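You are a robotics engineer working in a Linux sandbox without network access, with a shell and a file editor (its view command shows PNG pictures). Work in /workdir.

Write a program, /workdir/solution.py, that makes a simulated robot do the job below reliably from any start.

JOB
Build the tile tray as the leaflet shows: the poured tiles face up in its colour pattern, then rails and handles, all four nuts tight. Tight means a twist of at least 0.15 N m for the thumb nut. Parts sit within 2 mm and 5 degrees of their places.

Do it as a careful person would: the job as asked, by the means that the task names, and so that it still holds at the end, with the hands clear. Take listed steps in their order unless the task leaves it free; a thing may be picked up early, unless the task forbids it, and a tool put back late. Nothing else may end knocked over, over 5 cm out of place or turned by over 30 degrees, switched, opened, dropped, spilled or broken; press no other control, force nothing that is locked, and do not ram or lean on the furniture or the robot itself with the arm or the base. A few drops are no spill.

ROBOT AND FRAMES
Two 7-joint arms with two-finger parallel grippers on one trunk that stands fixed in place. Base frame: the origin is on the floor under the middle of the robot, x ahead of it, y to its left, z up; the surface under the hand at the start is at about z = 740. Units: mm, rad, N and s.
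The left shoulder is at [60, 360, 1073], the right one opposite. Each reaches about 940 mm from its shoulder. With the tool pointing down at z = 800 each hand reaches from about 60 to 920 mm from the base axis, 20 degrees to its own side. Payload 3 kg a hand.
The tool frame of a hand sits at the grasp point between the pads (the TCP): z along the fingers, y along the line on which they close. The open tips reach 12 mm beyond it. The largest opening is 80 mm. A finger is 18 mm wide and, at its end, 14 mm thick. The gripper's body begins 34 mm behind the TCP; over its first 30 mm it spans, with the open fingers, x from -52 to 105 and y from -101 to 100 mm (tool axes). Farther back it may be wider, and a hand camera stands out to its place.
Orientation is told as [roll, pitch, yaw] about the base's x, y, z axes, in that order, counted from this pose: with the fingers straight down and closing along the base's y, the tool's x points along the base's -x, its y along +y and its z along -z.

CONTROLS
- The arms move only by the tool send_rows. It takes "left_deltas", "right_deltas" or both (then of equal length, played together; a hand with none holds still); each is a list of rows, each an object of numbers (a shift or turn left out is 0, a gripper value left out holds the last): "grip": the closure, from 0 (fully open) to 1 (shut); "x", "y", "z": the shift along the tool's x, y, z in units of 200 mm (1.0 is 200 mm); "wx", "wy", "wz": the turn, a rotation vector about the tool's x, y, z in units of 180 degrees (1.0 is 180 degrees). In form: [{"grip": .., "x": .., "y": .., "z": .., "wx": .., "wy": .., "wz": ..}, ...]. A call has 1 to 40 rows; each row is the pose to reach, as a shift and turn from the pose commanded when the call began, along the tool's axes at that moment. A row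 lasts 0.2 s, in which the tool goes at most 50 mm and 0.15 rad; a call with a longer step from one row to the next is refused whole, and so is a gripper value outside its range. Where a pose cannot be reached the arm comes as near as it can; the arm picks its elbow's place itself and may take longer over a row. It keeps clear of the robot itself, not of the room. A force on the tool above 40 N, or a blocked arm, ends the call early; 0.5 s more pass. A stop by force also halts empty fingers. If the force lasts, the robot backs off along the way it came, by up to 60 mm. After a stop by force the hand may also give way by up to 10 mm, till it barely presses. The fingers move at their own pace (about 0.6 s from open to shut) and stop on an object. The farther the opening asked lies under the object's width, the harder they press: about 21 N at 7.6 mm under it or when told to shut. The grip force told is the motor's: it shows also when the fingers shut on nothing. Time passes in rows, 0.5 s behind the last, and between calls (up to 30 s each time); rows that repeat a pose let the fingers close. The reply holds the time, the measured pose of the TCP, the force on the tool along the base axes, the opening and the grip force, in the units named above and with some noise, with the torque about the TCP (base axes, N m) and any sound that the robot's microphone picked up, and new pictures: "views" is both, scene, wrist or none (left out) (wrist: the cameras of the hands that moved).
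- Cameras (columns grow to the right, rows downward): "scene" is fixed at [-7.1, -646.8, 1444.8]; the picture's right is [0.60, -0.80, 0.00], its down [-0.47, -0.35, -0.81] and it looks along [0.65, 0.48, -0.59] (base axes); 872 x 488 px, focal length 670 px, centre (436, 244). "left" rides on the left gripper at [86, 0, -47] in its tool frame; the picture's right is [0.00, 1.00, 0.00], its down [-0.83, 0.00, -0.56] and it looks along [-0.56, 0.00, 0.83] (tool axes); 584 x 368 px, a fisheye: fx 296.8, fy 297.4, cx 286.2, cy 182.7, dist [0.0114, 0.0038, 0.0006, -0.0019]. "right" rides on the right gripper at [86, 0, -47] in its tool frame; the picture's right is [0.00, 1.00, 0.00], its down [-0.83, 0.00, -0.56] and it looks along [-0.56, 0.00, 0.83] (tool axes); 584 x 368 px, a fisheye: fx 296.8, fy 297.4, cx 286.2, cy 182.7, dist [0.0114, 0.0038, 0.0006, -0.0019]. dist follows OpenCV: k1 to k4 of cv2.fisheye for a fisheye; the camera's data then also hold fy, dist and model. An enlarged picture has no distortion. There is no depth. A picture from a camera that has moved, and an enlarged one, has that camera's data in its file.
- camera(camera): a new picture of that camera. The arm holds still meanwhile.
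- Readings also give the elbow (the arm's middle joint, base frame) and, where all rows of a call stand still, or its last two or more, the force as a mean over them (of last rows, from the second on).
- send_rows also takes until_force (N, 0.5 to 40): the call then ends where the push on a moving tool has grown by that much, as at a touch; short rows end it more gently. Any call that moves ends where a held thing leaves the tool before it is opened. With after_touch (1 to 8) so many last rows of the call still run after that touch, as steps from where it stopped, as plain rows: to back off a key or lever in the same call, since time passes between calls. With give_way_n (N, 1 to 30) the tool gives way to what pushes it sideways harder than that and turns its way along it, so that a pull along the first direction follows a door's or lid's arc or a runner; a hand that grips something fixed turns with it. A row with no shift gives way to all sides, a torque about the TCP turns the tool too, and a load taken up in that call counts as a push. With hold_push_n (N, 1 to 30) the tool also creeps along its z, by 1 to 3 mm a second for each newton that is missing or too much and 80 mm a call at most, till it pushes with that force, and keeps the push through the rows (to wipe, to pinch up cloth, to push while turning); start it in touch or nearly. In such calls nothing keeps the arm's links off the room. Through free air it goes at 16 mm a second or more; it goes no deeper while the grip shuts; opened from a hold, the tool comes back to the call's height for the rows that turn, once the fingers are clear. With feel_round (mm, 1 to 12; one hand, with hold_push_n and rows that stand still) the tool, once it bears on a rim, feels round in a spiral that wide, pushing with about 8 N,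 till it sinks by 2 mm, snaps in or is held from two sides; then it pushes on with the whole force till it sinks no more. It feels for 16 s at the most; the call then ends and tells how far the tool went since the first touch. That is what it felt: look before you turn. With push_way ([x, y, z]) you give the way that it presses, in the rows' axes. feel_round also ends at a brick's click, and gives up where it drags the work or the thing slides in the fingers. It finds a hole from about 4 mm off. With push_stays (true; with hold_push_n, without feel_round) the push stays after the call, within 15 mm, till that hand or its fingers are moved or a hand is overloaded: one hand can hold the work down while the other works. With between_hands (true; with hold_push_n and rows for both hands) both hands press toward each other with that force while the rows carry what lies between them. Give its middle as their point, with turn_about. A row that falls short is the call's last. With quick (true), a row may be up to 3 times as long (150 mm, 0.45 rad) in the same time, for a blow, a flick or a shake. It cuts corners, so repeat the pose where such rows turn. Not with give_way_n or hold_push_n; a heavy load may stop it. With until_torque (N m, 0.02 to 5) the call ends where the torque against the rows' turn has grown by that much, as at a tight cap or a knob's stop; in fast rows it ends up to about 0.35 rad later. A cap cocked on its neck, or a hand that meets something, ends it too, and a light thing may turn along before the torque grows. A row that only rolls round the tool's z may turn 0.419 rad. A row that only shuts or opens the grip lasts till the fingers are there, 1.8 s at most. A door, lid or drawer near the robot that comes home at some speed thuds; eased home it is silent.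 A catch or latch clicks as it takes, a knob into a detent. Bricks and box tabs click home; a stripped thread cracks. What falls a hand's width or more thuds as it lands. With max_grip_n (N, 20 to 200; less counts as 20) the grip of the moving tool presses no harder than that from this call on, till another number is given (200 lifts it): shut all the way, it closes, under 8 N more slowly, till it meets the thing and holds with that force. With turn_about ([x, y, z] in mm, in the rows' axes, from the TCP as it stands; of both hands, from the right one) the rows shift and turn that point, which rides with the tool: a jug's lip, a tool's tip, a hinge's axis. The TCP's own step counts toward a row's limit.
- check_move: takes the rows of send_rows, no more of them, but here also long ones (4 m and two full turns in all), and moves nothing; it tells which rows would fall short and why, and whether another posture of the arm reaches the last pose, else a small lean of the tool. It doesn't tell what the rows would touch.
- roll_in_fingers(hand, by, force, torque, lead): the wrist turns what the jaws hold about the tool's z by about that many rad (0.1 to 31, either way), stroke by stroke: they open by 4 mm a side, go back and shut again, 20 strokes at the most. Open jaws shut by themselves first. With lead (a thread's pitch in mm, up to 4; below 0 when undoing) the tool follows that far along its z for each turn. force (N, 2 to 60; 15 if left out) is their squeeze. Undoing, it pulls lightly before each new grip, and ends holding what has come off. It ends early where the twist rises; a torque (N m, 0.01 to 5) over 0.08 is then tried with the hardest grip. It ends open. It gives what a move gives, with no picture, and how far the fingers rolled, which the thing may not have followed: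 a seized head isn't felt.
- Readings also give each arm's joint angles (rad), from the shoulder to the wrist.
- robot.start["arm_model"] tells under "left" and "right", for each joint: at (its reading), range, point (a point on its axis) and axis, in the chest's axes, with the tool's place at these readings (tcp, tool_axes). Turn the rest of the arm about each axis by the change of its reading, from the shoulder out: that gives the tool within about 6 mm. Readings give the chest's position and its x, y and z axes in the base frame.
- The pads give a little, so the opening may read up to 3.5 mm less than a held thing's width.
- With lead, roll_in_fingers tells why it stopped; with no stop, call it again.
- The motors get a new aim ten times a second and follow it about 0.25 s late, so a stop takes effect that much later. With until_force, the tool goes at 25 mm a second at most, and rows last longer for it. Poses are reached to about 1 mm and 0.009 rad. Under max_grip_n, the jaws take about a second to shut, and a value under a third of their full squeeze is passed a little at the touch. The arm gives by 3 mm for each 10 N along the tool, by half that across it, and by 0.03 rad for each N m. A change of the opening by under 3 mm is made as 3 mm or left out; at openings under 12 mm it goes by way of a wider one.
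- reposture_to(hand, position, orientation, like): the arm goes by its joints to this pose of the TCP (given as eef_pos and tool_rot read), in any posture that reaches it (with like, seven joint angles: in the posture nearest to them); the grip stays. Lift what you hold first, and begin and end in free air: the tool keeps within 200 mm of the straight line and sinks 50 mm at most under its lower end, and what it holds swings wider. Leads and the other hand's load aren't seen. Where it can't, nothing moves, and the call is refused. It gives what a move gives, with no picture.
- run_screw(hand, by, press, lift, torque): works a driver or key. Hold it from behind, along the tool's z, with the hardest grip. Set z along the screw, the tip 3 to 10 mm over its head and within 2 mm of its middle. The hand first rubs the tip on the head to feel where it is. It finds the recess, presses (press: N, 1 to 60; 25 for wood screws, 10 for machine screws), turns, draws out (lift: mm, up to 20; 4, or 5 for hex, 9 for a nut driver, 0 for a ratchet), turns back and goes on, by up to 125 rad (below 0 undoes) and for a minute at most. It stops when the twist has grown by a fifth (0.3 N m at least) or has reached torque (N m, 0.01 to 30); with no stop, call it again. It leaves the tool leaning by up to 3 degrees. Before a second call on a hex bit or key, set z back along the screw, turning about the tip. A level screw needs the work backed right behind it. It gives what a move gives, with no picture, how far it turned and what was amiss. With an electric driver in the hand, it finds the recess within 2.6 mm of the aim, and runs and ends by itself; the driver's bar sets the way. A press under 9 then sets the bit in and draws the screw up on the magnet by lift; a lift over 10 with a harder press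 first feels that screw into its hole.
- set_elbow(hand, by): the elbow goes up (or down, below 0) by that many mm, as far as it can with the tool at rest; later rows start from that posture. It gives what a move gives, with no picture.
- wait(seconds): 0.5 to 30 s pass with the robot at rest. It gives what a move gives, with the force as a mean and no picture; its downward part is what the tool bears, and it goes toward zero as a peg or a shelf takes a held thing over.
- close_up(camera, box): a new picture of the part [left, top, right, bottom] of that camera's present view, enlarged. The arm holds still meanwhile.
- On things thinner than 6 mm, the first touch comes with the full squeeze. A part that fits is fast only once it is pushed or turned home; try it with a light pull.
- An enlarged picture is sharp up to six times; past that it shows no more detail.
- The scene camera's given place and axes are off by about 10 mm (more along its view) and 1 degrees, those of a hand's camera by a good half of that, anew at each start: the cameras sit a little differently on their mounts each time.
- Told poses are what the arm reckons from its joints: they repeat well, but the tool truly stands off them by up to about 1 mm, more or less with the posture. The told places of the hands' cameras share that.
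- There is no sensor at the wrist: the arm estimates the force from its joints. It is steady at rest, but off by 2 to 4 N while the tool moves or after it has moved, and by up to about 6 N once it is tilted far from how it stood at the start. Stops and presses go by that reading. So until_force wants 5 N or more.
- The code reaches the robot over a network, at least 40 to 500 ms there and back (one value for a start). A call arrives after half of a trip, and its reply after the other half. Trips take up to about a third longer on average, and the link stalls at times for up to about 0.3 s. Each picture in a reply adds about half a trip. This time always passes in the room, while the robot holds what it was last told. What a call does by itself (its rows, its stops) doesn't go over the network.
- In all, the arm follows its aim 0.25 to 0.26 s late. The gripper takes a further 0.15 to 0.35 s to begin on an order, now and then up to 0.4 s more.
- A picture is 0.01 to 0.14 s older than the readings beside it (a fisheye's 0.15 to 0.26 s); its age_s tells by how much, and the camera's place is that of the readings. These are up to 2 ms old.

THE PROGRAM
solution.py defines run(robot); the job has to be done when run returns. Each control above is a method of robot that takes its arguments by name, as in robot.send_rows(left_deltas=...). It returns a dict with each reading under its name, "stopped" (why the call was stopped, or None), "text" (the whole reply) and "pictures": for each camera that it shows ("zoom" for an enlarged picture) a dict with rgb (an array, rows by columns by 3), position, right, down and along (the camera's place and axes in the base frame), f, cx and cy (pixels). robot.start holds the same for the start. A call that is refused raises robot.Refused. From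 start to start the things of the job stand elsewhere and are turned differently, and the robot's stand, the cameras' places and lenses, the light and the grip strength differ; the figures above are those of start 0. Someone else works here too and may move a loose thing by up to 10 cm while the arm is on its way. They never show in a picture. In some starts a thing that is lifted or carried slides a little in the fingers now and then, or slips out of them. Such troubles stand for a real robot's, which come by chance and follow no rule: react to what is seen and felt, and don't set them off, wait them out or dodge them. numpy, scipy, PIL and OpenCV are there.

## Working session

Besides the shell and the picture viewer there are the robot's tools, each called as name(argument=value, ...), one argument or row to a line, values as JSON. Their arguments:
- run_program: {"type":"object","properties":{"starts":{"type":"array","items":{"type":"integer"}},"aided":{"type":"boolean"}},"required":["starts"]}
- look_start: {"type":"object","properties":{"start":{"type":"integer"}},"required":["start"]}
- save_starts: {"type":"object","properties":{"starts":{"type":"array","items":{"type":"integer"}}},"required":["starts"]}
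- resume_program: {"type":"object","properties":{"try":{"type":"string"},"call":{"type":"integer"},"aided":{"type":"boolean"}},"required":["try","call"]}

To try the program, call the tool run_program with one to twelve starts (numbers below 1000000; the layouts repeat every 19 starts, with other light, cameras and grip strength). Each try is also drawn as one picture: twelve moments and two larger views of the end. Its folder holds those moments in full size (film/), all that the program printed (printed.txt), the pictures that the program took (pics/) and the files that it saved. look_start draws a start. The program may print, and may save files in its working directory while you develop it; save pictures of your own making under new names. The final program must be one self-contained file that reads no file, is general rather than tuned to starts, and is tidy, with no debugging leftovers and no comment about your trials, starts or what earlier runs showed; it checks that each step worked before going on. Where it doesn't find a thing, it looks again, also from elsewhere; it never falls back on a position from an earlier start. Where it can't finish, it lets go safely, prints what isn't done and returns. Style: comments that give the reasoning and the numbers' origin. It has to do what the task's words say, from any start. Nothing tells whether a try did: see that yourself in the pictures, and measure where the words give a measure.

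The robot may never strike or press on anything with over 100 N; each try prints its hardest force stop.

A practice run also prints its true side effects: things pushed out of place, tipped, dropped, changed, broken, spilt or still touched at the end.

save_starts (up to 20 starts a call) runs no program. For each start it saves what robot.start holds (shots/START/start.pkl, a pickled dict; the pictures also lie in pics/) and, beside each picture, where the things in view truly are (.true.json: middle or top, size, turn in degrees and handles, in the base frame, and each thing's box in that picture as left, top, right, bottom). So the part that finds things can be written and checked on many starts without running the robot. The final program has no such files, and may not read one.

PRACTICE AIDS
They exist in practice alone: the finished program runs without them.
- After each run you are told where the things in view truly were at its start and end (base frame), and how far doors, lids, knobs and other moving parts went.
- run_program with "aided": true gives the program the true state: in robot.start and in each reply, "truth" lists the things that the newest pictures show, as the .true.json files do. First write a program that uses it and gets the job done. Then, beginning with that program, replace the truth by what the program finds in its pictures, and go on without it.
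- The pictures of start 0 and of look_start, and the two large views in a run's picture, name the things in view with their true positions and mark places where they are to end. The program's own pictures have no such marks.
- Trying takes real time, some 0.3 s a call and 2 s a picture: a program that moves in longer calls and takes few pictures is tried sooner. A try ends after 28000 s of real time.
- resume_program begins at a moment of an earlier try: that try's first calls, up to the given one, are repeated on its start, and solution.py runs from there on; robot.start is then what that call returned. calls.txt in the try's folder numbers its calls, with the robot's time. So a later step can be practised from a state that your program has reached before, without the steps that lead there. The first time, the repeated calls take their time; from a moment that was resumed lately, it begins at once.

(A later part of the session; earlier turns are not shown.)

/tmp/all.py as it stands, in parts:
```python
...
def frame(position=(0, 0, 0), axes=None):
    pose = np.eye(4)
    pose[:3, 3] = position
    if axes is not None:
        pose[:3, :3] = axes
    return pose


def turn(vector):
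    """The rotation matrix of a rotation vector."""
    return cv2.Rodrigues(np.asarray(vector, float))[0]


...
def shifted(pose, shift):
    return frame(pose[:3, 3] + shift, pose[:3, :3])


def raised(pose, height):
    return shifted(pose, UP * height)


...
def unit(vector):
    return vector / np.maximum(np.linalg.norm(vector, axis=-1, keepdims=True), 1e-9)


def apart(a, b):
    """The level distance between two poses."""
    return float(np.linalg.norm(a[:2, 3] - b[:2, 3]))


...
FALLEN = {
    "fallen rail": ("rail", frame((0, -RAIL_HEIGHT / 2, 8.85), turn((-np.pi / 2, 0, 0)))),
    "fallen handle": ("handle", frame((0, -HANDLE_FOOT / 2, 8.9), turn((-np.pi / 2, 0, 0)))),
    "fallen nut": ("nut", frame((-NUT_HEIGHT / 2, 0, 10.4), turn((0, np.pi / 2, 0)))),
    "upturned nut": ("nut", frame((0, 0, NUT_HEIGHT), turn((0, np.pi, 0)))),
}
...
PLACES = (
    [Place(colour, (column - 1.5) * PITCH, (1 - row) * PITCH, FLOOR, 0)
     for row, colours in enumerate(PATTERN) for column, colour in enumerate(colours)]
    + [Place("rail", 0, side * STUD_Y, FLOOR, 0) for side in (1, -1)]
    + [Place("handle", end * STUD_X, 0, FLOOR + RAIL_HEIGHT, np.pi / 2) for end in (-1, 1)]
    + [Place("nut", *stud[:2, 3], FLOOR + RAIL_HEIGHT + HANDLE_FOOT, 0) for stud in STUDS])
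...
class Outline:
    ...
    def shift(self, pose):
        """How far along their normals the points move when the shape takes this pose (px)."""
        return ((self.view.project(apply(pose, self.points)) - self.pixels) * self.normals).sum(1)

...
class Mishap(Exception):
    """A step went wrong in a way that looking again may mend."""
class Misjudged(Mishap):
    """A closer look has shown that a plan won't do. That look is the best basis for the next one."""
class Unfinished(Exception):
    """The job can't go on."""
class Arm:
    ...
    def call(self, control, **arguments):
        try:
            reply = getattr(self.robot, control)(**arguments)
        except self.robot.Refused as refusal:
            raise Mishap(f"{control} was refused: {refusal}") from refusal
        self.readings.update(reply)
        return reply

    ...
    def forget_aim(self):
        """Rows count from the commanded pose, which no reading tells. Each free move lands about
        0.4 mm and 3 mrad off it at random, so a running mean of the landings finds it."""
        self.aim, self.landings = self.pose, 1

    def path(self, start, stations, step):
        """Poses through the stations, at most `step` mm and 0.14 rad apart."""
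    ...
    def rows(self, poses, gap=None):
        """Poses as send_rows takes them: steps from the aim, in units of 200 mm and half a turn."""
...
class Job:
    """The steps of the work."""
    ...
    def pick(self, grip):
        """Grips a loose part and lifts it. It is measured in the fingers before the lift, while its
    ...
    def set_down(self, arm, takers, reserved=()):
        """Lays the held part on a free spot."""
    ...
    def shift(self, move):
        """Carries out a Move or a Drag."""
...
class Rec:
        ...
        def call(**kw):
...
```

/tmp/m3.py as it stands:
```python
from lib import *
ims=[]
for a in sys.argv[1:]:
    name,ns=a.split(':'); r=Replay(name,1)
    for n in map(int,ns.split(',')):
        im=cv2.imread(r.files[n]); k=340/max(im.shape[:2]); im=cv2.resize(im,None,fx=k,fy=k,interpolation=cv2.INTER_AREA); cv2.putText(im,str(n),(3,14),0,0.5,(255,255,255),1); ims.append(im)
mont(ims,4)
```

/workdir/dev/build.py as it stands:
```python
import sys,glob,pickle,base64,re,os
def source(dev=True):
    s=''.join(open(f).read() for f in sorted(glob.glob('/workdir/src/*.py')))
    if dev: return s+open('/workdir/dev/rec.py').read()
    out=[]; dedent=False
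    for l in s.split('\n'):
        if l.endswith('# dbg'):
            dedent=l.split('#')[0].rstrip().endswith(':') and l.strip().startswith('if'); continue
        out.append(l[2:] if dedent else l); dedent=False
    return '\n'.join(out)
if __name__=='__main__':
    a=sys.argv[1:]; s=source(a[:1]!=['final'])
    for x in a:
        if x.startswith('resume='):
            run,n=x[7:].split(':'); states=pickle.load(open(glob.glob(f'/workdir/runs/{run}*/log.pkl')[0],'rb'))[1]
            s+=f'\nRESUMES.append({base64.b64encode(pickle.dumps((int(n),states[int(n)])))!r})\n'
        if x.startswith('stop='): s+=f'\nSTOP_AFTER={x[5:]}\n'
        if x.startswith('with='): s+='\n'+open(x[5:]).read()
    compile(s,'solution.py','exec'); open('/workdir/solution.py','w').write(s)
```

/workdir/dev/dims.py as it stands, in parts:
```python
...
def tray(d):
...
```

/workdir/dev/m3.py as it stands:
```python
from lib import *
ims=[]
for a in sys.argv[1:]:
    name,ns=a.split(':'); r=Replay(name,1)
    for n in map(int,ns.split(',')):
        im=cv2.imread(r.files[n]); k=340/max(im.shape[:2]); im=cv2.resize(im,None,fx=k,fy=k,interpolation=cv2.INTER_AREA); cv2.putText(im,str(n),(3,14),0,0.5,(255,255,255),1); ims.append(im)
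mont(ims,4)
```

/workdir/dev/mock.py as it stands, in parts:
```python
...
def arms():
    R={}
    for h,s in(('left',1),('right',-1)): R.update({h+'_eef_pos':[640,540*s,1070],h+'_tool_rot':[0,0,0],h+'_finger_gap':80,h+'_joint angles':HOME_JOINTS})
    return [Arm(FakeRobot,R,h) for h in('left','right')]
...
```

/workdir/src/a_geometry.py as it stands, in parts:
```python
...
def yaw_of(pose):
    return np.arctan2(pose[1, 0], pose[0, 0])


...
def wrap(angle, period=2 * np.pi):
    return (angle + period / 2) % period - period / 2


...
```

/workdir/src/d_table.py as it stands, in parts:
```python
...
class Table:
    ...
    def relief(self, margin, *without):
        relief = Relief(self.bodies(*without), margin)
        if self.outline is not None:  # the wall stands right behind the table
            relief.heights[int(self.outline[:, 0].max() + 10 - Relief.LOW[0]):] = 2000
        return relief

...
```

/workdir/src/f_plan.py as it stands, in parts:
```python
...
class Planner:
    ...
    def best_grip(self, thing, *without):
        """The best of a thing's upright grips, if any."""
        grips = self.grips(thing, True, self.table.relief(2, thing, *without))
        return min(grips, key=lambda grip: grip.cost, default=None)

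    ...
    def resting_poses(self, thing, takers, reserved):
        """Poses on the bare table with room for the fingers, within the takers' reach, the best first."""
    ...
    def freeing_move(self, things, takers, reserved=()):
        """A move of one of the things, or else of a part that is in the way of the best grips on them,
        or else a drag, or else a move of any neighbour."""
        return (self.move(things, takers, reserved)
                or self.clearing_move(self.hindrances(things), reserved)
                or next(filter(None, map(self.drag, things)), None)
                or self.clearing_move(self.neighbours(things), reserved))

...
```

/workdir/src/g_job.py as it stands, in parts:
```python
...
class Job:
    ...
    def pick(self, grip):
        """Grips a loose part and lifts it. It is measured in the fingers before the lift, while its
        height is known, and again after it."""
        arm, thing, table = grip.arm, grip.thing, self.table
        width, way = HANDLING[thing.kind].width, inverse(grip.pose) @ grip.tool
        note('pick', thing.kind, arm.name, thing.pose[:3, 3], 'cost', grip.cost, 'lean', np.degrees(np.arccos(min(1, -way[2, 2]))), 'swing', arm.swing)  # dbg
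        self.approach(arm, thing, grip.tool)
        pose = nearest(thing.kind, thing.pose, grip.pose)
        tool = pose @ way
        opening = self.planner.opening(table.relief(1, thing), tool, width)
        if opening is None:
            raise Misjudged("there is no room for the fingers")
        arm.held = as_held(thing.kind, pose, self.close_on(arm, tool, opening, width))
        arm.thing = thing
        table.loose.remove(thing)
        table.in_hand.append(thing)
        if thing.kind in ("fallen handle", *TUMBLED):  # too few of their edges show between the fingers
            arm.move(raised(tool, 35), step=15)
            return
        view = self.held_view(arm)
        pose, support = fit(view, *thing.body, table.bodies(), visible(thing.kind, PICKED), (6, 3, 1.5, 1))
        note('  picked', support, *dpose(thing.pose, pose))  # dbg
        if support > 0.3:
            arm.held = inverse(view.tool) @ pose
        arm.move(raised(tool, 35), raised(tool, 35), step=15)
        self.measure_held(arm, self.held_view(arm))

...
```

```bash
cd /workdir; cat > /tmp/e.py <<'E'
s=open('src/g_job.py').read()
old='''        tool = pose @ way
        opening = self.planner.opening(table.relief(1, thing), tool, width)
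'''
new='''        if abs(wrap(yaw_of(pose) - yaw_of(grip.pose), 2 * np.pi)) > 0.35:  # the arm may not reach that
            raise Misjudged("the part is turned otherwise than it seemed")
        tool = pose @ way
        opening = self.planner.opening(table.relief(1, thing), tool, width)
'''
assert s.count(old)==1
open('src/g_job.py','w').write(s.replace(old,new))
E
python3 /tmp/e.py; grep -n "def wrap" -A4 src/a_geometry.py; grep -n "def yaw_of" -A4 src/a_geometry.py; cat dev/xdrop3.py; ls dev/x*.py; sed -n 1,44p src/0_head.py
# how often would the new check have fired in recorded runs?
python3 - <<'E'
import re,glob
n=0
for f in sorted(glob.glob('/workdir/runs/05[1-6]*/trace.txt')):
    pass
E
```

```text
65:def wrap(angle, period=2 * np.pi):
66-    return (angle + period / 2) % period - period / 2
67-
68-
69-def unit(vector):
57:def yaw_of(pose):
58-    return np.arctan2(pose[1, 0], pose[0, 0])
59-
60-
61-def tilt_of(pose):
_send=Arm.send; _rng=[None]; _count=Counter()
def _slipping(self,stations,step,gap=None,**options):
    if self.thing and not options:
        if _rng[0] is None: _rng[0]=np.random.default_rng(int(abs(self.aim[0,3]*1000)))
        r=_rng[0]; poses=self.path(self.aim,stations,step); kind=self.thing.kind; place=self.robot.place
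        if apart(self.aim,poses[-1])>80 and len(poses)>4 and _count[place]<1 and r.random()<(0.3 if kind in COLOURS else 0.7):
            _count[place]+=1
            k=int(r.integers(1,min(max(2,int(0.7*len(poses))),36))); poses=poses[:k+3]; rows=self.rows(poses)
            for row in rows[k:]: row['grip']=1-(HANDLING[kind].width+16)/80
            self.call('send_rows',**{self.name+'_deltas':rows}); self.forget_aim()
            note('DROP',kind,poses[k][:3,3]); raise Mishap('test %s %s'%(kind,poses[k][:3,3].round()))
    return _send(self,stations,step,gap,**options)
Arm.send=_slipping
dev/x10.py
dev/x11.py
dev/x12.py
dev/x13.py
dev/x14.py
dev/x15.py
dev/x16.py
dev/x4.py
dev/x5.py
dev/x6.py
dev/x7.py
dev/x8.py
dev/x9.py
dev/xcal.py
dev/xdrop.py
dev/xdrop2.py
dev/xdrop3.py
dev/xlib.py
"""Builds the poured tile tray: twelve tiles in the leaflet's pattern, two side rails, two handles, four nuts.

There is no depth, so things are found by their colour in the hand cameras' pictures and then measured
by fitting their known shapes to their edges. The cameras' mounts are calibrated on the tray first.

Each part goes through the same steps: measure it from close by, grip it, measure it in the fingers
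together with its place (so that the camera's errors cancel), lower it by feel, let go and inspect it.
A step that fails raises a Mishap, upon which the hands are freed and the table is surveyed anew.
Parts that are out of reach, hemmed in or fallen over are first moved or stood up.

Units are mm, rad and N.
"""

import itertools
from collections import Counter, namedtuple
from contextlib import suppress
from functools import cached_property, lru_cache

import cv2
import numpy as np
from scipy import ndimage
from scipy.optimize import least_squares, linprog
from scipy.spatial.transform import Rotation

# Typical colours of each material as the hand cameras show them: facing up, in shade, and
# further ones such as pale marbling or glare. Only their ratios to the table's are used.
PALETTE = {
    "table": ((105, 135, 108), (105, 135, 108), (45, 60, 46), (70, 92, 72), (165, 188, 162)),
    "wood": ((185, 148, 92), (125, 103, 52)),
    "white": ((193, 190, 175), (150, 147, 130), (125, 122, 115), (240, 236, 218)),
    "walnut": ((125, 88, 64), (62, 48, 34)),
    "strap": ((58, 56, 54), (32, 33, 30), (80, 78, 76)),
    "brass": ((160, 130, 42), (160, 130, 42), (215, 172, 62), (110, 95, 25), (240, 215, 110)),
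    "orange": ((215, 130, 60), (215, 130, 60), (160, 85, 35)),
    "magenta": ((190, 65, 110), (190, 65, 110), (205, 130, 155), (120, 30, 65)),
    "teal": ((55, 145, 148), (55, 145, 148), (125, 180, 178), (25, 85, 90)),
    "purple": ((110, 72, 150), (110, 72, 150), (150, 125, 175), (60, 40, 100)),
    # These only serve to predict edges: no pixel is sorted under them.
    "steel": ((175, 172, 162), (175, 172, 162)),
    "hole": ((25, 17, 12), (25, 17, 12)),
    "paper": ((200, 195, 180), (200, 195, 180)),
    "robot": ((60, 60, 60), (60, 60, 60)),
}
MATERIAL = {name: number for number, name in enumerate(PALETTE)}
```

```bash
cd /workdir; grep -n "=== PLACE 1[6-9]\|MISHAP test\|^## checkpoint" runs/056_start350/trace.txt | grep -A1 "PLACE\|test" | head -40; sed -n 1,80p dev/rec.py
```

```text
242:## !!! MISHAP test purple [542. 210. 803.]
260:## checkpoint 183 real 241
--
310:## !!! MISHAP test magenta [618. 429. 800.]
328:## checkpoint 230 real 304
--
378:## !!! MISHAP test teal [626.  82. 804.]
397:## checkpoint 277 real 372
--
511:## !!! MISHAP test magenta [608. 259. 800.]
529:## checkpoint 364 real 502
--
758:## !!! MISHAP test rail [ 507. -167.  811.]
777:## checkpoint 518 real 727
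--
870:## !!! MISHAP test fallen rail [ 522. -209.  838.]
888:## checkpoint 590 real 837
--
995:## !!! MISHAP test handle [ 562. -197.  828.]
1032:## checkpoint 682 real 987
--
1260:## !!! MISHAP test handle [603. -56. 851.]
1280:## checkpoint 812 real 1235
--
1424:## === PLACE 16 nut
1425:## checkpoint 916 real 1385
1443:## !!! MISHAP test nut [464. -80. 810.]
1461:## checkpoint 943 real 1413
--
1582:## === PLACE 17 nut
1583:## checkpoint 1017 real 1819
1602:## !!! MISHAP test nut [ 781. -135.  803.]
1620:## checkpoint 1045 real 1851
--
1698:## === PLACE 18 nut
1699:## checkpoint 1089 real 2338
--
1767:## === PLACE 19 nut
1768:## checkpoint 1126 real 2816
1786:## !!! MISHAP test nut [ 767. -145.  809.]

import time as _time, pickle as _pickle, base64 as _b64, sys as _sys
np.set_printoptions(precision=2,suppress=True,linewidth=200)
_OUT=[_sys.stdout]; RESUME=None; RESUMES=[]; STOP_AFTER=None
def note(*a): print('##',*[('%.2f'%x if isinstance(x,(float,np.floating)) else x) for x in a],file=_OUT[0],flush=True)
def dpose(a,b,world=False):
    e=inverse(a)@b
    return (b-a)[:3,3] if world else e[:3,3],(turn_of(e[:3,:3])*1000).round()
def state_of(job):
    t=job.table; th=lambda x:None if x is None else (x.kind,x.pose.copy(),x.on_top)
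    return dict(outline=t.outline,tray=th(t.tray),leaflet=th(t.leaflet),loose=[th(x) for x in t.loose],built=[PLACES.index(p) for p in t.built],
        arms=[dict(green=a.green,mount=a.mount,aim=a.aim,landings=a.landings,lens={k:v for k,v in a.lens.items() if k!='rgb'}) for a in job.arms],failed=list(job.planner.failed),tight=[PLACES.index(p) for p in job.tight],place=PLACES.index(job.arms[0].robot.place),
        readings={k:v for k,v in job.arms[0].readings.items() if k not in('pictures','text')})
def put_state(job,s):
    t=job.table; th=lambda x:Thing(x[0],x[1],x[2] is True)
    t.outline=s['outline']; t.tray=th(s['tray']); t.leaflet=th(s['leaflet']); t.loose=[th(x) for x in s['loose']]; t.built=[PLACES[i] for i in s['built']]
    for a,d in zip(job.arms,s['arms']):
        a.__dict__.update(d); a.lens=dict(d['lens'],rgb=np.zeros((368,584,3),np.uint8))
    job.planner.failed=list(s['failed']); job.tight={PLACES[i] for i in s.get('tight',[])}; job.arms[0].readings.update(s['readings'])
def _slim(r):
    r=dict(r)
    if r.get('pictures'): r['pictures']={k:{a:b for a,b in v.items() if a!='rgb'} for k,v in r['pictures'].items()}
    return r
class Rec:
    def __init__(s,robot):
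        s.robot=robot; s.start=dict(robot.start); s.Refused=robot.Refused; s.n=0; s.states={}; s.log={0:('start',{},_slim(s.start))}
        s.done=0; s.place=PLACES[0]; s.state=None; s.live=type(robot).__name__!='Replay'; s.t0=_time.time()
        resume=RESUME
        if RESUMES and s.start.get('time_s',0)>1:
            resume=min((_pickle.loads(_b64.b64decode(x)) for x in RESUMES),key=lambda x:abs(x[1]['readings']['time_s']-s.start['time_s']))
            print('resumed',resume[0],resume[1]['readings']['time_s'],s.start['time_s'])
        if resume:
            s.n,s.state=resume
            s.start=dict(s.state['readings'],pictures={h:dict(d['lens'],rgb=np.full((368,584,3),d.get('green',(100,120,98)),np.uint8)) for h,d in zip(('left','right'),s.state['arms'])})
        if s.live: _OUT[0]=open('trace.txt','w')
    def restore(s,job):
        if s.state: put_state(job,s.state); s.done=int(s.state.get('place',len(job.table.built)) not in s.state['built'])
        return bool(s.state)
    def checkpoint(s,job):
        s.states[s.n]=state_of(job); note('checkpoint',s.n,'real %.0f'%(_time.time()-s.t0)); s.save()
        if STOP_AFTER and PLACES.index(s.place)>=STOP_AFTER: raise Unfinished('told to stop')
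    def __getattr__(s,name):
        def call(**kw):
            t=_time.time(); s.n+=1
            try: r=getattr(s.robot,name)(**kw)
            except s.Refused as e:
                s.log[s.n]=(name,kw,str(e)); note('REFUSED',name,e); raise
            s.log[s.n]=(name,kw,_slim(r))
            short=' '.join(f"{k[:5]}={len(v) if k.endswith('deltas') else v}" for k,v in kw.items())
            h='left' if 'left' in short else 'right'
            if s.live: print(s.n,name,short,'(%.1f)'%(_time.time()-t),*[r[k] for k in('time_s',*[h+k for k in('_eef_pos','_tool_rot','_ft_force','_finger_gap','_grip_force')],'stopped') if r.get(k) is not None],file=_OUT[0],flush=True)
            if s.live and (name not in('send_rows','camera','close_up','wait') or 'sound' in r.get('text','').lower()): print('    TEXT',' | '.join(l for l in r.get('text','').split('\n') if not l.startswith(('left_','right_','chest','time_s','left joints','right joints'))),file=_OUT[0],flush=True)
            return r
        return call
    def save(s):
        if s.live: _pickle.dump((s.log,s.states),open('log.pkl','wb'))
```

```bash
cd /workdir; sed -i 's/wrap(yaw_of(pose) - yaw_of(grip.pose), 2 \* np.pi)/wrap(yaw_of(pose) - yaw_of(grip.pose))/' src/g_job.py; cat dev/xdrop2.py; sed -n 205,245p src/f_plan.py
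```

```text
_line_up=Job.line_up; _dropped=set(); _rng=[None]
def _dropping(self,arm,place):
    if _rng[0] is None: _rng[0]=np.random.default_rng(int(abs(arm.aim[0,3]*1000)))
    r=_rng[0]; table=self.table
    if place.kind not in COLOURS and place not in _dropped:
        _,seat=self.planner.seat(arm,arm.held,place,table.relief(2),leeway=3)
        if seat is not None:
            _dropped.add(place)
            outward=unit(seat[:3,3]-apply(table.tray.pose,UP*place.z))
            goal=shifted(seat@inverse(arm.held),outward*35*is_bar(place.kind)+UP*(HANDLING[place.kind].entry+14))
            a,b=arm.coordinates(arm.aim),arm.coordinates(goal); d=np.linalg.norm((b-a)[:2]); share=1-r.uniform(0,min(230,0.7*d))/d
            pose=arm.pose_at(a+(b-a)*share); pose[2,3]=goal[2,3]
            pts=np.vstack([hand_points(70),apply(arm.held,Thing(place.kind,np.eye(4)).points)])
            pose=raised(pose,max(10-table.relief(12).clearance(apply(pose,pts)),0))
            self.travel(arm,pose); arm.set_gap(60); spot=(inverse(table.tray.pose)@pose@arm.held)
            print('drop',PLACES.index(place),spot[:3,3].round(),np.degrees(yaw_of(spot)).round()); note('DROP',spot[:3,3])
            raise Mishap('test')
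    return _line_up(self,arm,place)
Job.line_up=_dropping
        half_length, half_width = CORNERS[thing.kind].max(0)[:2]
        spine = np.linspace(-1, 1, 13)[:, None] * [half_length - half_width, 0, 0]
        options = []
        for yaw in np.arange(-6, 6) * np.pi / 6:
            points = spots[:, None] + spine @ turn((0, 0, yaw)).T
            x, y = np.moveaxis(heights.cells(points), -1, 0)
            spare = np.minimum(room[x, y], self.table.inside(points)).min(1) - 1.42 * half_width
            costs = (np.linalg.norm(spots - thing.pose[:3, 3], axis=1) / 400 + np.maximum(30 - spare, 0) / 10
                     + np.maximum(115 - headroom[x, y].min(1), 0) / 20 + 0.1 * abs(wrap(yaw - yaw_of(thing.pose))))
            options += [(cost, *spot, yaw) for cost, spot in zip(costs[spare > 8], spots[spare > 8])]
        poses = (level(*option[1:]) for option in sorted(options)[:1500])
        if thing.kind in FALLEN:  # there has to be a grip that sets it upright
            relief = self.table.relief(2, thing)
            return (pose for pose in poses if any(self.grips(Thing(thing.kind, pose), True, relief)))
        return poses

    def rest(self, arm, held, poses, relief, width):
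        """The first of the poses in which an arm can set down a part held like this, if any."""
        for pose in poses:
            tool = pose @ inverse(held)
            if self.strain(arm, tool) < 0.8 and self.opening(relief, tool, width):
                return pose
        return None

    def move(self, things, takers, reserved):
        """The best way to take one of the things to a free spot, if any."""
        grips = sorted((grip for thing in things for grip in self.grips(thing, False, self.table.relief(2, thing))),
                       key=lambda grip: grip.cost + 0.3 * (grip.arm not in takers))
        for grip in grips[:12]:
            kind, poses = grip.thing.kind, self.resting_poses(grip.thing, takers, reserved)
            if self.rest(grip.arm, as_held(kind, grip.pose, grip.tool), poses, self.table.relief(2, grip.thing),
                         HANDLING[kind].width) is not None:
                return Move(grip, takers, reserved)
        return None

    def fingertip(self, thing, shift, relief):
        """The best way to slide a thing with the shut fingertips, if any. To gain reach they may lean,
        and press up to halfway from the top's middle to its nearer edge."""
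        face, options = TEMPLATES[thing.kind][0][0][1], []
        top, half_width = apply(thing.pose, (*face.mean(0), CORNERS[thing.kind][:, 2].max())), np.ptp(face[:, 1]) / 2
        for arm, lean, yaw in itertools.product(self.arms, np.arange(0, 0.95, 0.05), np.arange(24) * np.pi / 12):
```

```bash
cd /workdir; cat > dev/xdrop4.py <<'E'
class _Upright(Exception): pass
def _mount(self,grip,place):
    self.pick(grip); arm=grip.arm
    if self.want_drop:
        self.want_drop=False; r=self.rng
        pose=next(iter(self.planner.resting_poses(arm.thing,self.arms,())))
        goal=shifted(raised(arm.aim,r.uniform(10,45)),unit(np.array([650,0,0])-arm.aim[:3,3]*(1,1,0))*90*r.choice([0,1,1]))
        goal=goal@frame((0,0,0),turn((0,r.uniform(-0.5,0.6),0)))
        up=raised(arm.aim,25); poses=arm.path(arm.aim,[up,raised(goal,25)],r.choice([15,25,35])); rows=arm.rows(poses)
        for row in rows[-2:]: row['grip']=0.5
        arm.call('send_rows',**{arm.name+'_deltas':rows+rows[-1:]*2}); arm.forget_aim()
        raise Mishap('test')
    self.set_down(arm,self.arms); raise _Upright()
def _advance(self,place):
    table,planner=self.table,self.planner
    things=[t for t in table.loose if t.kind=='nut']
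    if [t for t in table.loose if t.on_top or t.kind in FALLEN] or not things: return _adv(self,place)
    if self.want_drop: things=[things[self.rng.integers(len(things))]]
    else: things.sort(key=lambda t:min(apart(t.pose,p) for p in self.before),reverse=True)
    for t in things:
        grip=planner.best_grip(t)
        if grip:
            if self.want_drop: self.before=[x.pose for x in table.loose if x.kind=='nut' and x is not t]
            _mount(self,grip,place)
    self.shift(planner.freeing_move(things,self.arms)); return False
_adv=Job.advance; Job.advance=_advance; _fill=Job.fill
def _rounds(self,place):
    self.rng=np.random.default_rng(int(abs(self.table.tray.pose[0,3]*1000)))
    for k in range(7):
        self.want_drop=True; n=self.arms[0].robot.n; self.planner.failed.clear()
        try: _fill(self,PLACES[16])
        except _Upright: print('round',k,'calls',self.arms[0].robot.n-n)
    raise Unfinished('test over')
Job.fill=_rounds
E
grep -n "def best_grip" -A12 src/f_plan.py; python3 dev/build.py with=dev/xdrop4.py
```

```text
145:    def best_grip(self, thing, *without):
146-        """The best of a thing's upright grips, if any."""
147-        grips = self.grips(thing, True, self.table.relief(2, thing, *without))
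148-        return min(grips, key=lambda grip: grip.cost, default=None)
149-
150-    @staticmethod
151-    def drop(relief, kind, tool):
152-        """How far over its seat a part has to be let go so that the opening fingers touch nothing."""
153-        return max(0.5 - relief.clearance(apply(tool, hand_points(round(HANDLING[kind].width + 8)))), 1.0)
154-
155-    def seat(self, arm, held, place, relief, leeway=0.0):
156-        """The best of a place's symmetric poses for a part held like this, as (cost, pose)."""
157-        options = [(np.inf, None)]
```

run_program(
  starts=[343,350,346,347],
)

```text
start 343: the program ran to its end; ended at 821 s after 607 calls; force stops 0; side effects: none; picture: runs/057_start343/film.png
truly, at the start (base frame, mm): tray base middle [732.0, 77.0, 760.0], turned -96.0 degrees; poured tile middle [904.0, 466.0, 744.0], turned 84.0 degrees; poured tile middle [638.0, 285.0, 744.0], turned 120.0 degrees; poured tile middle [531.0, 9.0, 744.0], turned -149.0 degrees; poured tile middle [557.0, 336.0, 744.0], turned -7.0 degrees; poured tile middle [563.0, 204.0, 744.0], turned 173.0 degrees; poured tile middle [533.0, 549.0, 744.0], turned -59.0 degrees; poured tile middle [865.0, 283.0, 744.0], turned -175.0 degrees; poured tile middle [635.0, 524.0, 744.0], turned -129.0 degrees; poured tile middle [843.0, 367.0, 744.0], turned -52.0 degrees; poured tile middle [709.0, 373.0, 744.0], turned 46.0 degrees; poured tile middle [785.0, 273.0, 744.0], turned -78.0 degrees; poured tile middle [760.0, 544.0, 744.0], turned 132.0 degrees; side rail middle [667.0, -113.0, 748.0], turned 0.0 degrees; tray handle middle [600.0, -217.0, 758.0], turned -94.0 degrees; side rail middle [675.0, -152.0, 748.0], turned 0.0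 degrees
truly, at the end (base frame, mm): tray base middle [732.0, 77.0, 760.0], turned -96.0 degrees; poured tile middle [904.0, 466.0, 744.0], turned 84.0 degrees; poured tile middle [638.0, 285.0, 744.0], turned 120.0 degrees; poured tile middle [530.0, 9.0, 744.0], turned -150.0 degrees; poured tile middle [557.0, 336.0, 744.0], turned -7.0 degrees; poured tile middle [563.0, 204.0, 744.0], turned 173.0 degrees; poured tile middle [533.0, 549.0, 744.0], turned -59.0 degrees; poured tile middle [865.0, 283.0, 744.0], turned -175.0 degrees; poured tile middle [635.0, 524.0, 744.0], turned -129.0 degrees; poured tile middle [843.0, 367.0, 744.0], turned -52.0 degrees; poured tile middle [709.0, 373.0, 744.0], turned 46.0 degrees; poured tile middle [785.0, 273.0, 744.0], turned -78.0 degrees; poured tile middle [760.0, 544.0, 744.0], turned 132.0 degrees; side rail middle [666.0, -115.0, 748.0], turned 2.0 degrees; tray handle middle [599.0, -218.0, 758.0], turned -95.0 degrees; side rail middle [675.0, -154.0, 748.0], turned -1.0 degrees
mishap at 16 nut test
round 0 calls 63
mishap at 16 nut test
round 1 calls 44
mishap at 16 nut test
round 2 calls 44
mishap at 16 nut test
mishap at 16 nut another face of the part is up
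round 3 calls 75
mishap at 16 nut test
mishap at 16 nut another face of the part is up
round 4 calls 60
mishap at 16 nut test
mishap at 16 nut another face of the part is up
mishap at 16 nut another face of the part is up
mishap at 16 nut another face of the part is up
mishap at 16 nut a part is no longer where it was: {'magenta': 1}
mishap at 16 nut the fingers shut to 0.0 mm on a thing 20.8 mm wide
mishap at 16 nut a part is no longer where it was: {'magenta': 1}
mishap at 16 nut the fingers shut to 0.0 mm on a thing 20.8 mm wide
mishap at 16 nut another face of the part is up
mishap at 16 nut the fingers shut to 0.0 mm on a thing 20.8 mm wide
mishap at 16 nut the fingers shut to 0.0 mm on a thing 20.8 mm wide
mishap at 16 nut the fingers shut to 0.0 mm on a thing 20.8 mm wide
mishap at 16 nut a part is no longer where it was: {'magenta': 1}
mishap at 16 nut the fingers shut to 0.0 mm on a thing 20.8 mm wide
mishap at 16 nut another face of the part is up
mishap at 16 nut a part is no longer where it was: {'magenta': 1}
mishap at 16 nut the fingers shut to 0.0 mm on a thing 20.8 mm wide
mishap at 16 nut a part is no longer where it was: {'magenta': 1}
Not finished: a part is no longer where it was: {'magenta': 1}. Still to be mounted: {'orange': 2, 'magenta': 4, 'teal': 4, 'purple': 2, 'rail': 2, 'handle': 2, 'nut': 4}

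start 350: the program ran to its end; ended at 617 s after 429 calls; force stops 0; side effects: none; picture: runs/057_start350/film.png
truly, at the start (base frame, mm): tray base middle [683.0, 53.0, 760.0], turned -81.0 degrees; poured tile middle [531.0, 559.0, 744.0], turned -33.0 degrees; poured tile middle [810.0, 395.0, 744.0], turned -44.0 degrees; poured tile middle [620.0, 441.0, 744.0], turned 70.0 degrees; poured tile middle [536.0, 370.0, 744.0], turned -134.0 degrees; poured tile middle [619.0, 555.0, 744.0], turned 115.0 degrees; poured tile middle [500.0, -26.0, 744.0], turned 94.0 degrees; poured tile middle [577.0, 277.0, 744.0], turned 171.0 degrees; poured tile middle [529.0, 460.0, 744.0], turned -160.0 degrees; poured tile middle [698.0, 437.0, 744.0], turned -72.0 degrees; poured tile middle [469.0, 231.0, 744.0], turned -99.0 degrees; poured tile middle [445.0, 442.0, 744.0], turned -64.0 degrees; poured tile middle [733.0, 317.0, 744.0], turned -8.0 degrees; side rail middle [590.0, -441.0, 748.0], turned 11.0 degrees; tray handle middle [547.0, -185.0, 758.0], turned -88.0 degrees; side rail middle [566.0, -132.0, 748.0], turned 180.0 degrees
truly, at the end (base frame, mm): tray base middle [683.0, 53.0, 760.0], turned -81.0 degrees; poured tile middle [531.0, 559.0, 744.0], turned -33.0 degrees; poured tile middle [810.0, 395.0, 744.0], turned -44.0 degrees; poured tile middle [620.0, 441.0, 744.0], turned 70.0 degrees; poured tile middle [536.0, 370.0, 744.0], turned -134.0 degrees; poured tile middle [619.0, 555.0, 744.0], turned 115.0 degrees; poured tile middle [500.0, -26.0, 744.0], turned 94.0 degrees; poured tile middle [577.0, 277.0, 744.0], turned 171.0 degrees; poured tile middle [529.0, 460.0, 744.0], turned -160.0 degrees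; poured tile middle [698.0, 437.0, 744.0], turned -72.0 degrees; poured tile middle [469.0, 231.0, 744.0], turned -99.0 degrees; poured tile middle [445.0, 442.0, 744.0], turned -64.0 degrees; poured tile middle [733.0, 317.0, 744.0], turned -8.0 degrees; side rail middle [590.0, -441.0, 748.0], turned 11.0 degrees; tray handle middle [547.0, -185.0, 758.0], turned -88.0 degrees; side rail middle [566.0, -132.0, 748.0], turned 180.0 degrees
mishap at 16 nut test
round 0 calls 45
mishap at 16 nut test
round 1 calls 44
mishap at 16 nut test
round 2 calls 44
mishap at 16 nut test
mishap at 16 nut stopped in row 4 (left hand): the held thing left the tool; the comman
round 3 calls 71
mishap at 16 nut stopped in row 4 (right hand): the held thing left the tool; the comma
mishap at 16 nut test
round 4 calls 70
mishap at 16 nut test
mishap at 16 nut another face of the part is up
round 5 calls 75
mishap at 16 nut test
round 6 calls 45
Not finished: test over. Still to be mounted: {'orange': 2, 'magenta': 4, 'teal': 4, 'purple': 2, 'rail': 2, 'handle': 2, 'nut': 4}

start 346: the program ran to its end; ended at 701 s after 466 calls; force stops 0; side effects: none; picture: runs/057_start346/film.png
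truly, at the start (base frame, mm): tray base middle [695.0, 80.0, 760.0], turned -90.0 degrees; poured tile middle [872.0, 421.0, 744.0], turned -165.0 degrees; poured tile middle [567.0, 308.0, 744.0], turned -82.0 degrees; poured tile middle [662.0, 399.0, 744.0], turned -41.0 degrees; poured tile middle [807.0, 522.0, 744.0], turned -1.0 degrees; poured tile middle [520.0, 68.0, 744.0], turned -69.0 degrees; poured tile middle [767.0, 256.0, 744.0], turned 83.0 degrees; poured tile middle [540.0, 155.0, 744.0], turned 74.0 degrees; poured tile middle [533.0, 408.0, 744.0], turned 83.0 degrees; poured tile middle [798.0, 337.0, 744.0], turned -170.0 degrees; poured tile middle [594.0, 555.0, 744.0], turned 65.0 degrees; poured tile middle [649.0, 302.0, 744.0], turned 98.0 degrees; poured tile middle [746.0, 415.0, 744.0], turned 79.0 degrees; side rail middle [874.0, 131.0, 748.0], turned 84.0 degrees; tray handle middle [695.0, -455.0, 758.0], turned -51.0 degrees; side rail middle [623.0, -132.0, 748.0], turned 2.0 degrees
truly, at the end (base frame, mm): tray base middle [695.0, 80.0, 760.0], turned -90.0 degrees; poured tile middle [872.0, 421.0, 744.0], turned -165.0 degrees; poured tile middle [567.0, 308.0, 744.0], turned -82.0 degrees; poured tile middle [662.0, 399.0, 744.0], turned -41.0 degrees; poured tile middle [807.0, 522.0, 744.0], turned -1.0 degrees; poured tile middle [520.0, 68.0, 744.0], turned -69.0 degrees; poured tile middle [767.0, 256.0, 744.0], turned 83.0 degrees; poured tile middle [540.0, 155.0, 744.0], turned 74.0 degrees; poured tile middle [533.0, 408.0, 744.0], turned 83.0 degrees; poured tile middle [798.0, 337.0, 744.0], turned -170.0 degrees; poured tile middle [594.0, 555.0, 744.0], turned 65.0 degrees; poured tile middle [649.0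, 302.0, 744.0], turned 98.0 degrees; poured tile middle [746.0, 415.0, 744.0], turned 79.0 degrees; side rail middle [874.0, 131.0, 748.0], turned 84.0 degrees; tray handle middle [695.0, -455.0, 758.0], turned -51.0 degrees; side rail middle [623.0, -132.0, 748.0], turned 2.0 degrees
mishap at 16 nut a part is no longer where it was: {'teal': 1}
mishap at 16 nut test
round 0 calls 64
mishap at 16 nut test
round 1 calls 44
mishap at 16 nut a part is no longer where it was: {'nut': 1}
mishap at 16 nut test
round 2 calls 64
mishap at 16 nut test
mishap at 16 nut another face of the part is up
round 3 calls 94
mishap at 16 nut test
round 4 calls 44
mishap at 16 nut test
mishap at 16 nut another face of the part is up
round 5 calls 77
mishap at 16 nut test
round 6 calls 44
Not finished: test over. Still to be mounted: {'orange': 2, 'magenta': 4, 'teal': 4, 'purple': 2, 'rail': 2, 'handle': 2, 'nut': 4}

start 347: the program ran to its end; ended at 346 s after 273 calls; force stops 0; side effects: none; picture: runs/057_start347/film.png
truly, at the start (base frame, mm): tray base middle [691.0, 48.0, 760.0], turned 171.0 degrees; poured tile middle [841.0, 292.0, 744.0], turned 100.0 degrees; poured tile middle [870.0, 493.0, 744.0], turned -62.0 degrees; poured tile middle [522.0, 295.0, 744.0], turned 17.0 degrees; poured tile middle [507.0, 508.0, 744.0], turned -120.0 degrees; poured tile middle [713.0, 304.0, 744.0], turned -117.0 degrees; poured tile middle [634.0, 313.0, 744.0], turned 9.0 degrees; poured tile middle [727.0, 218.0, 744.0], turned -160.0 degrees; poured tile middle [782.0, 511.0, 744.0], turned -172.0 degrees; poured tile middle [723.0, 406.0, 744.0], turned 166.0 degrees; poured tile middle [653.0, 605.0, 744.0], turned -102.0 degrees; poured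 tile middle [643.0, 426.0, 744.0], turned -178.0 degrees; poured tile middle [539.0, 415.0, 744.0], turned -174.0 degrees; side rail middle [617.0, -105.0, 748.0], turned -3.0 degrees; tray handle middle [870.0, -340.0, 758.0], turned 175.0 degrees; side rail middle [675.0, -152.0, 748.0], turned 0.0 degrees
truly, at the end (base frame, mm): tray base middle [691.0, 48.0, 760.0], turned 171.0 degrees; poured tile middle [841.0, 292.0, 744.0], turned 100.0 degrees; poured tile middle [870.0, 493.0, 744.0], turned -62.0 degrees; poured tile middle [522.0, 295.0, 744.0], turned 17.0 degrees; poured tile middle [507.0, 508.0, 744.0], turned -120.0 degrees; poured tile middle [713.0, 304.0, 744.0], turned -117.0 degrees; poured tile middle [634.0, 313.0, 744.0], turned 9.0 degrees; poured tile middle [727.0, 218.0, 744.0], turned -160.0 degrees; poured tile middle [782.0, 511.0, 744.0], turned -172.0 degrees; poured tile middle [723.0, 406.0, 744.0], turned 166.0 degrees; poured tile middle [653.0, 605.0, 744.0], turned -102.0 degrees; poured tile middle [643.0, 426.0, 744.0], turned -178.0 degrees; poured tile middle [539.0, 415.0, 744.0], turned -174.0 degrees; side rail middle [617.0, -105.0, 748.0], turned -3.0 degrees; tray handle middle [870.0, -340.0, 758.0], turned 175.0 degrees; side rail middle [620.0, -361.0, 748.0], turned -60.0 degrees
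mishap at 16 nut test
round 0 calls 45
mishap at 16 nut test
round 1 calls 44
mishap at 16 nut test
round 2 calls 45
mishap at 16 nut test
round 3 calls 44
mishap at 16 nut test
Not finished: zero-size array to reduction operation maximum which has no identity. Still to be mounted: {'orange': 2, 'magenta': 4, 'teal': 4, 'purple': 2, 'rail': 2, 'handle': 2, 'nut': 4}
Traceback (most recent call last):
  File "solution.py", line 2333, in run
    job.fill(places[0])
    ~~~~~~~~^^^^^^^^^^^
  File "solution.py", line 2427, in _rounds
    try: _fill(self,PLACES[16])
         ~~~~~^^^^^^^^^^^^^^^^^
  File "solution.py", line 2297, in fill
    if self.advance(place):
       ~~~~~~~~~~~~^^^^^^^
  File "solution.py", line 2413, in _advance
    if [t for t in table.loose if t.on_top or t.kind in FALLEN] or not things: return _adv(self,place)
                                                                                      ~~~~^^^^^^^^^^^^
  File "solution.py", line 2245, in advance
    self.shift(planner.freeing_move(on_tray, planner.takers(place)))
               ~~~~~~~~~~~~~~~~~~~~^^^^^^^^^^^^^^^^^^^^^^^^^^^^^^^^
  File "solution.py", line 1484, in freeing_move
    return (self.move(things, takers, reserved)
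            ~~~~~~~~~^^^^^^^^^^^^^^^^^^^^^^^^^^
  File "solution.py", line 1421, in move
    kind, poses = grip.thing.kind, self.resting_poses(grip.thing, takers, reserved)
                                   ~~~~~~~~~~~~~~~~~~^^^^^^^^^^^^^^^^^^^^^^^^^^^^^^
  File "solution.py", line 1391, in resting_poses
    spots = spots[np.max([arm.spare_reach(spots) for arm in takers], 0) > 25]
                  ~~~~~~^^^^^^^^^^^^^^^^^^^^^^^^^^^^^^^^^^^^^^^^^^^^^^^
ValueError: zero-size array to reduction operation maximum which has no identity
```

```bash
cd /workdir; grep -n "^## " runs/057_start343/trace.txt | grep -v checkpoint | awk -F: '$1>430' | cut -c1-150 | head -70; grep -n "def takers" -A10 src/f_plan.py; grep -n "^## " runs/057_start347/trace.txt | grep -v checkpoint | tail -32 | cut -c1-150
```

```text
432:## set down nut [560. -60. 740.]
437:## === PLACE 16 nut
439:## pick nut right [560.   -60.15 740.  ] cost -0.02 lean 0.00 swing 0.36
443:##   part True [560.07 -59.59 740.04] 90.79 moved [0.08 0.56 0.04]
444:##   lie -0.02 0.13
450:##   picked 0.78 [-0.56 -0.43 -0.03] [0. 0. 0.]
453:##   held 0.57 0.61 [-0.   -0.03 -0.23] [0. 0. 0.]
455:## !!! MISHAP test
471:## survey True {}
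473:## pick nut right [572.16  17.74 740.  ] cost -0.02 lean 0.00 swing 0.04
478:##   part True [574.89  15.66 740.  ] -3.67 moved [ 2.73 -2.08 -0.  ]
479:##   lie -0.02 1.91
480:## !!! MISHAP another face of the part is up
482:## pick fallen nut left [574.89  15.66 740.  ] cost 1.48 lean 0.00 swing 0.27
487:##   part True [571.55  14.71 739.99] -60.76 moved [-3.34 -0.95 -0.01]
488:##   lie -0.01 0.43
489:## !!! MISHAP another face of the part is up
491:## pick nut left [571.55  14.71 739.99] cost -0.02 lean 0.00 swing 0.12
495:##   part True [574.02  14.51 739.99] -62.34 moved [ 2.47 -0.2  -0.  ]
496:##   lie -0.01 1.20
497:## !!! MISHAP another face of the part is up
499:## pick fallen nut right [574.02  14.51 739.99] cost 1.48 lean 0.00 swing 0.05
505:## !!! MISHAP a part is no longer where it was: {'magenta': 1}
522:## survey True {}
524:## pick fallen nut left [572.09  13.86 739.99] cost 2.48 lean 0.00 swing 0.19
528:##   part True [571.45  14.5  740.  ] -60.91 moved [-0.64  0.63  0.01]
529:##   lie -0.01 0.45
534:## !!! MISHAP the fingers shut to 0.0 mm on a thing 20.8 mm wide
551:## survey True {}
553:## pick fallen nut right [578.19  17.05 740.  ] cost 2.48 lean 0.00 swing 0.16
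556:## !!! MISHAP a part is no longer where it was: {'magenta': 1}
573:## survey True {}
575:## pick fallen nut left [577.66  16.73 740.  ] cost 3.48 lean 0.00 swing 0.12
579:##   part True [577.18  17.59 740.03] -58.00 moved [-0.48  0.86  0.03]
580:##   lie -0.00 0.49
585:## !!! MISHAP the fingers shut to 0.0 mm on a thing 20.8 mm wide
602:## survey True {}
604:## pick nut left [573.3   17.78 740.  ] cost -0.02 lean 0.00 swing 0.13
609:##   part True [572.05  12.49 740.  ] 0.30 moved [-1.25 -5.29 -0.  ]
610:##   lie 0.01 1.55
611:## !!! MISHAP another face of the part is up
613:## pick fallen nut right [572.05  12.49 740.  ] cost 3.48 lean 0.00 swing 0.17
618:##   part True [575.64  14.64 740.01] -59.14 moved [3.59 2.15 0.01]
619:##   lie -0.02 4.64
624:## !!! MISHAP the fingers shut to 0.0 mm on a thing 20.8 mm wide
641:## survey True {}
643:## pick fallen nut left [577.24  15.4  740.01] cost 4.48 lean 0.00 swing 0.12
647:##   part True [576.56  16.99 740.05] -59.39 moved [-0.68  1.6   0.04]
648:##   lie -0.01 0.64
653:## !!! MISHAP the fingers shut to 0.0 mm on a thing 20.8 mm wide
670:## survey True {}
672:## pick fallen nut left [580.49  18.43 740.05] cost 4.48 lean 0.00 swing 0.15
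677:##   part True [579.85  18.77 740.06] -61.06 moved [-0.65  0.34  0.01]
678:##   lie -0.01 0.85
683:## !!! MISHAP the fingers shut to 0.0 mm on a thing 20.8 mm wide
700:## survey True {}
702:## pick fallen nut right [580.7   16.42 740.06] cost 4.48 lean 0.00 swing 0.09
705:## !!! MISHAP a part is no longer where it was: {'magenta': 1}
724:## survey True {}
726:## pick fallen nut left [580.54  16.67 740.06] cost 5.48 lean 0.00 swing 0.06
730:##   part True [579.04  18.39 740.06] -61.71 moved [-1.5   1.72  0.  ]
731:##   lie -0.01 0.45
736:## !!! MISHAP the fingers shut to 0.0 mm on a thing 20.8 mm wide
753:## survey True {}
755:## pick nut left [580.57  15.07 740.  ] cost -0.02 lean 0.00 swing 0.22
760:##   part True [581.7   17.15 740.  ] 2.85 moved [ 1.13  2.08 -0.  ]
761:##   lie -0.02 1.18
762:## !!! MISHAP another face of the part is up
764:## pick fallen nut right [581.7   17.15 740.  ] cost 5.48 lean 0.00 swing 0.06
768:## !!! MISHAP a part is no longer where it was: {'magenta': 1}
325:    def takers(self, place):
326-        """The arms that reach a place."""
327-        return [arm for arm in self.arms if arm.spare_reach(apply(self.table.tray.pose, place[1:4])) > 10]
328-
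329-    def leaflet_distance(self, points):
330-        local = apply(inverse(self.table.leaflet.pose), points)[..., :2]
331-        return np.linalg.norm(np.maximum(np.abs(local - (0, 97)) - (210, 97), 0), axis=-1)
332-
333-    def workable(self, places):
334-        """Whether some arm reaches each of the places, with room to turn the hand beside the leaflet:
335-        it sweeps 115 mm, and at its height the sheet has leant back by 30 mm."""
233:##   picked 0.87 [0.02 0.03 0.01] [0. 0. 0.]
236:##   held 0.94 0.97 [-0.03  0.   -0.05] [0. 0. 0.]
238:## !!! MISHAP test
255:## survey True {}
257:## pick nut right [ 727.71 -391.29  740.  ] cost -0.02 lean 0.00 swing 0.09
262:##   part True [ 728.05 -389.62  740.02] 2.01 moved [0.35 1.68 0.02]
263:##   lie -0.01 0.12
269:##   picked 0.88 [-0.45  0.06  0.01] [0. 0. 0.]
272:##   held 0.98 0.96 [-0.03  0.01 -0.01] [0. 0. 0.]
275:## set down nut [ 720. -400.  740.]
280:## === PLACE 16 nut
282:## pick nut right [ 866.56 -206.37  740.  ] cost 0.74 lean 20.63 swing 0.01
286:##   part True [ 866.36 -205.93  740.04] -1.78 moved [-0.2   0.45  0.04]
287:##   lie -0.00 0.06
293:##   picked 0.44 [-0.44 -0.03 -0.01] [0. 0. 0.]
296:##   held 0.63 0.62 [-0.    0.01 -0.06] [0. 0. 0.]
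299:## set down nut [ 820. -260.  740.]
305:## pick nut right [ 820.38 -260.37  740.  ] cost 0.19 lean 0.00 swing 0.30
309:##   part True [ 820.66 -260.76  740.02] -31.20 moved [ 0.28 -0.39  0.02]
310:##   lie -0.01 0.11
316:##   picked 0.63 [-0.36  0.03  0.02] [0. 0. 0.]
319:##   held 0.94 0.95 [ 0.   -0.01 -0.17] [0. 0. 0.]
321:## !!! MISHAP test
338:##     confirm nut [ 735.74 -171.03  744.34] 0.42 0.86 1.00 0.83
339:## survey True {}
341:## pick rail right [ 674.33 -152.44  740.  ] cost -0.03 lean 0.00 swing 0.21
345:##     confirm nut [ 736.93 -169.43  743.63] 0.38 0.84 1.00 0.84
347:##   hole 0.23
348:##   part True [ 674.   -150.89  740.28] 0.16 moved [-0.33  1.55  0.28]
354:##   picked 0.96 [ 0.02  0.16 -0.05] [-0. -1. -2.]
357:##   held 0.97 1.00 [ 0.   -0.    0.45] [ 0. -2.  0.]
360:## set down rail [ 620. -360.  740.]
```

```bash
cd /workdir; sed -n 472,535p runs/057_start343/trace.txt | grep -v "^##" | grep "close_up\|camera" | cut -c1-80 | head -20; sed -n 528,534p runs/057_start343/trace.txt | cut -c1-170;  sed -n 338,362p runs/057_start347/trace.txt | grep "close_up\|camera" | cut -c1-80
```

```text
348 camera camer=right (0.7)
349 close_up camer=right box=[247, 136, 311, 207] (0.7)
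352 camera camer=left (0.8)
353 close_up camer=left box=[247, 127, 309, 191] (0.7)
355 camera camer=left (0.8)
356 close_up camer=left box=[249, 134, 314, 205] (0.7)
360 camera camer=right (0.8)
365 camera camer=right (0.8)
367 camera camer=right (0.7)
369 camera camer=right (0.7)
372 camera camer=left (0.8)
374 camera camer=left (0.9)
376 camera camer=left (0.9)
378 camera camer=left (1.0)
379 close_up camer=left box=[254, 128, 316, 193] (0.8)
##   part True [571.45  14.5  740.  ] -60.91 moved [-0.64  0.63  0.01]
##   lie -0.01 0.45
380 send_rows left_=1 (1.0) 488.9 [571.7, 14.2, 843.4] [-0.002, 0.003, -1.054] [-0.5, 2.3, -0.3] 36.9 0.0
381 send_rows left_=2 (0.7) 490.0 [571.7, 14.8, 787.9] [0.0, -0.002, -1.056] [0.0, 2.0, 1.2] 36.9 0.1
382 send_rows left_=3 until=9 (0.8) 491.4 [571.5, 14.3, 768.4] [0.0, -0.002, -1.054] [-0.6, 1.3, 0.2] 36.9 0.0
383 send_rows left_=1 (0.8) 492.6 [572.9, 13.8, 772.6] [0.002, -0.004, -1.054] [1.1, 2.3, 8.6] 0.0 32.8
## !!! MISHAP the fingers shut to 0.0 mm on a thing 20.8 mm wide
257 camera camer=right (0.8)
258 close_up camer=right box=[268, 0, 312, 283] (0.8)
263 close_up camer=right box=[190, 0, 396, 368] (0.8)
265 close_up camer=right box=[193, 0, 398, 368] (0.8)
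267 camera camer=right (0.7)
```

```bash
cd /workdir; dev/py dev/m3.py 057_start343:348,349,353,356,360,378,379 057_start347:257
```

```text
(no output)
```

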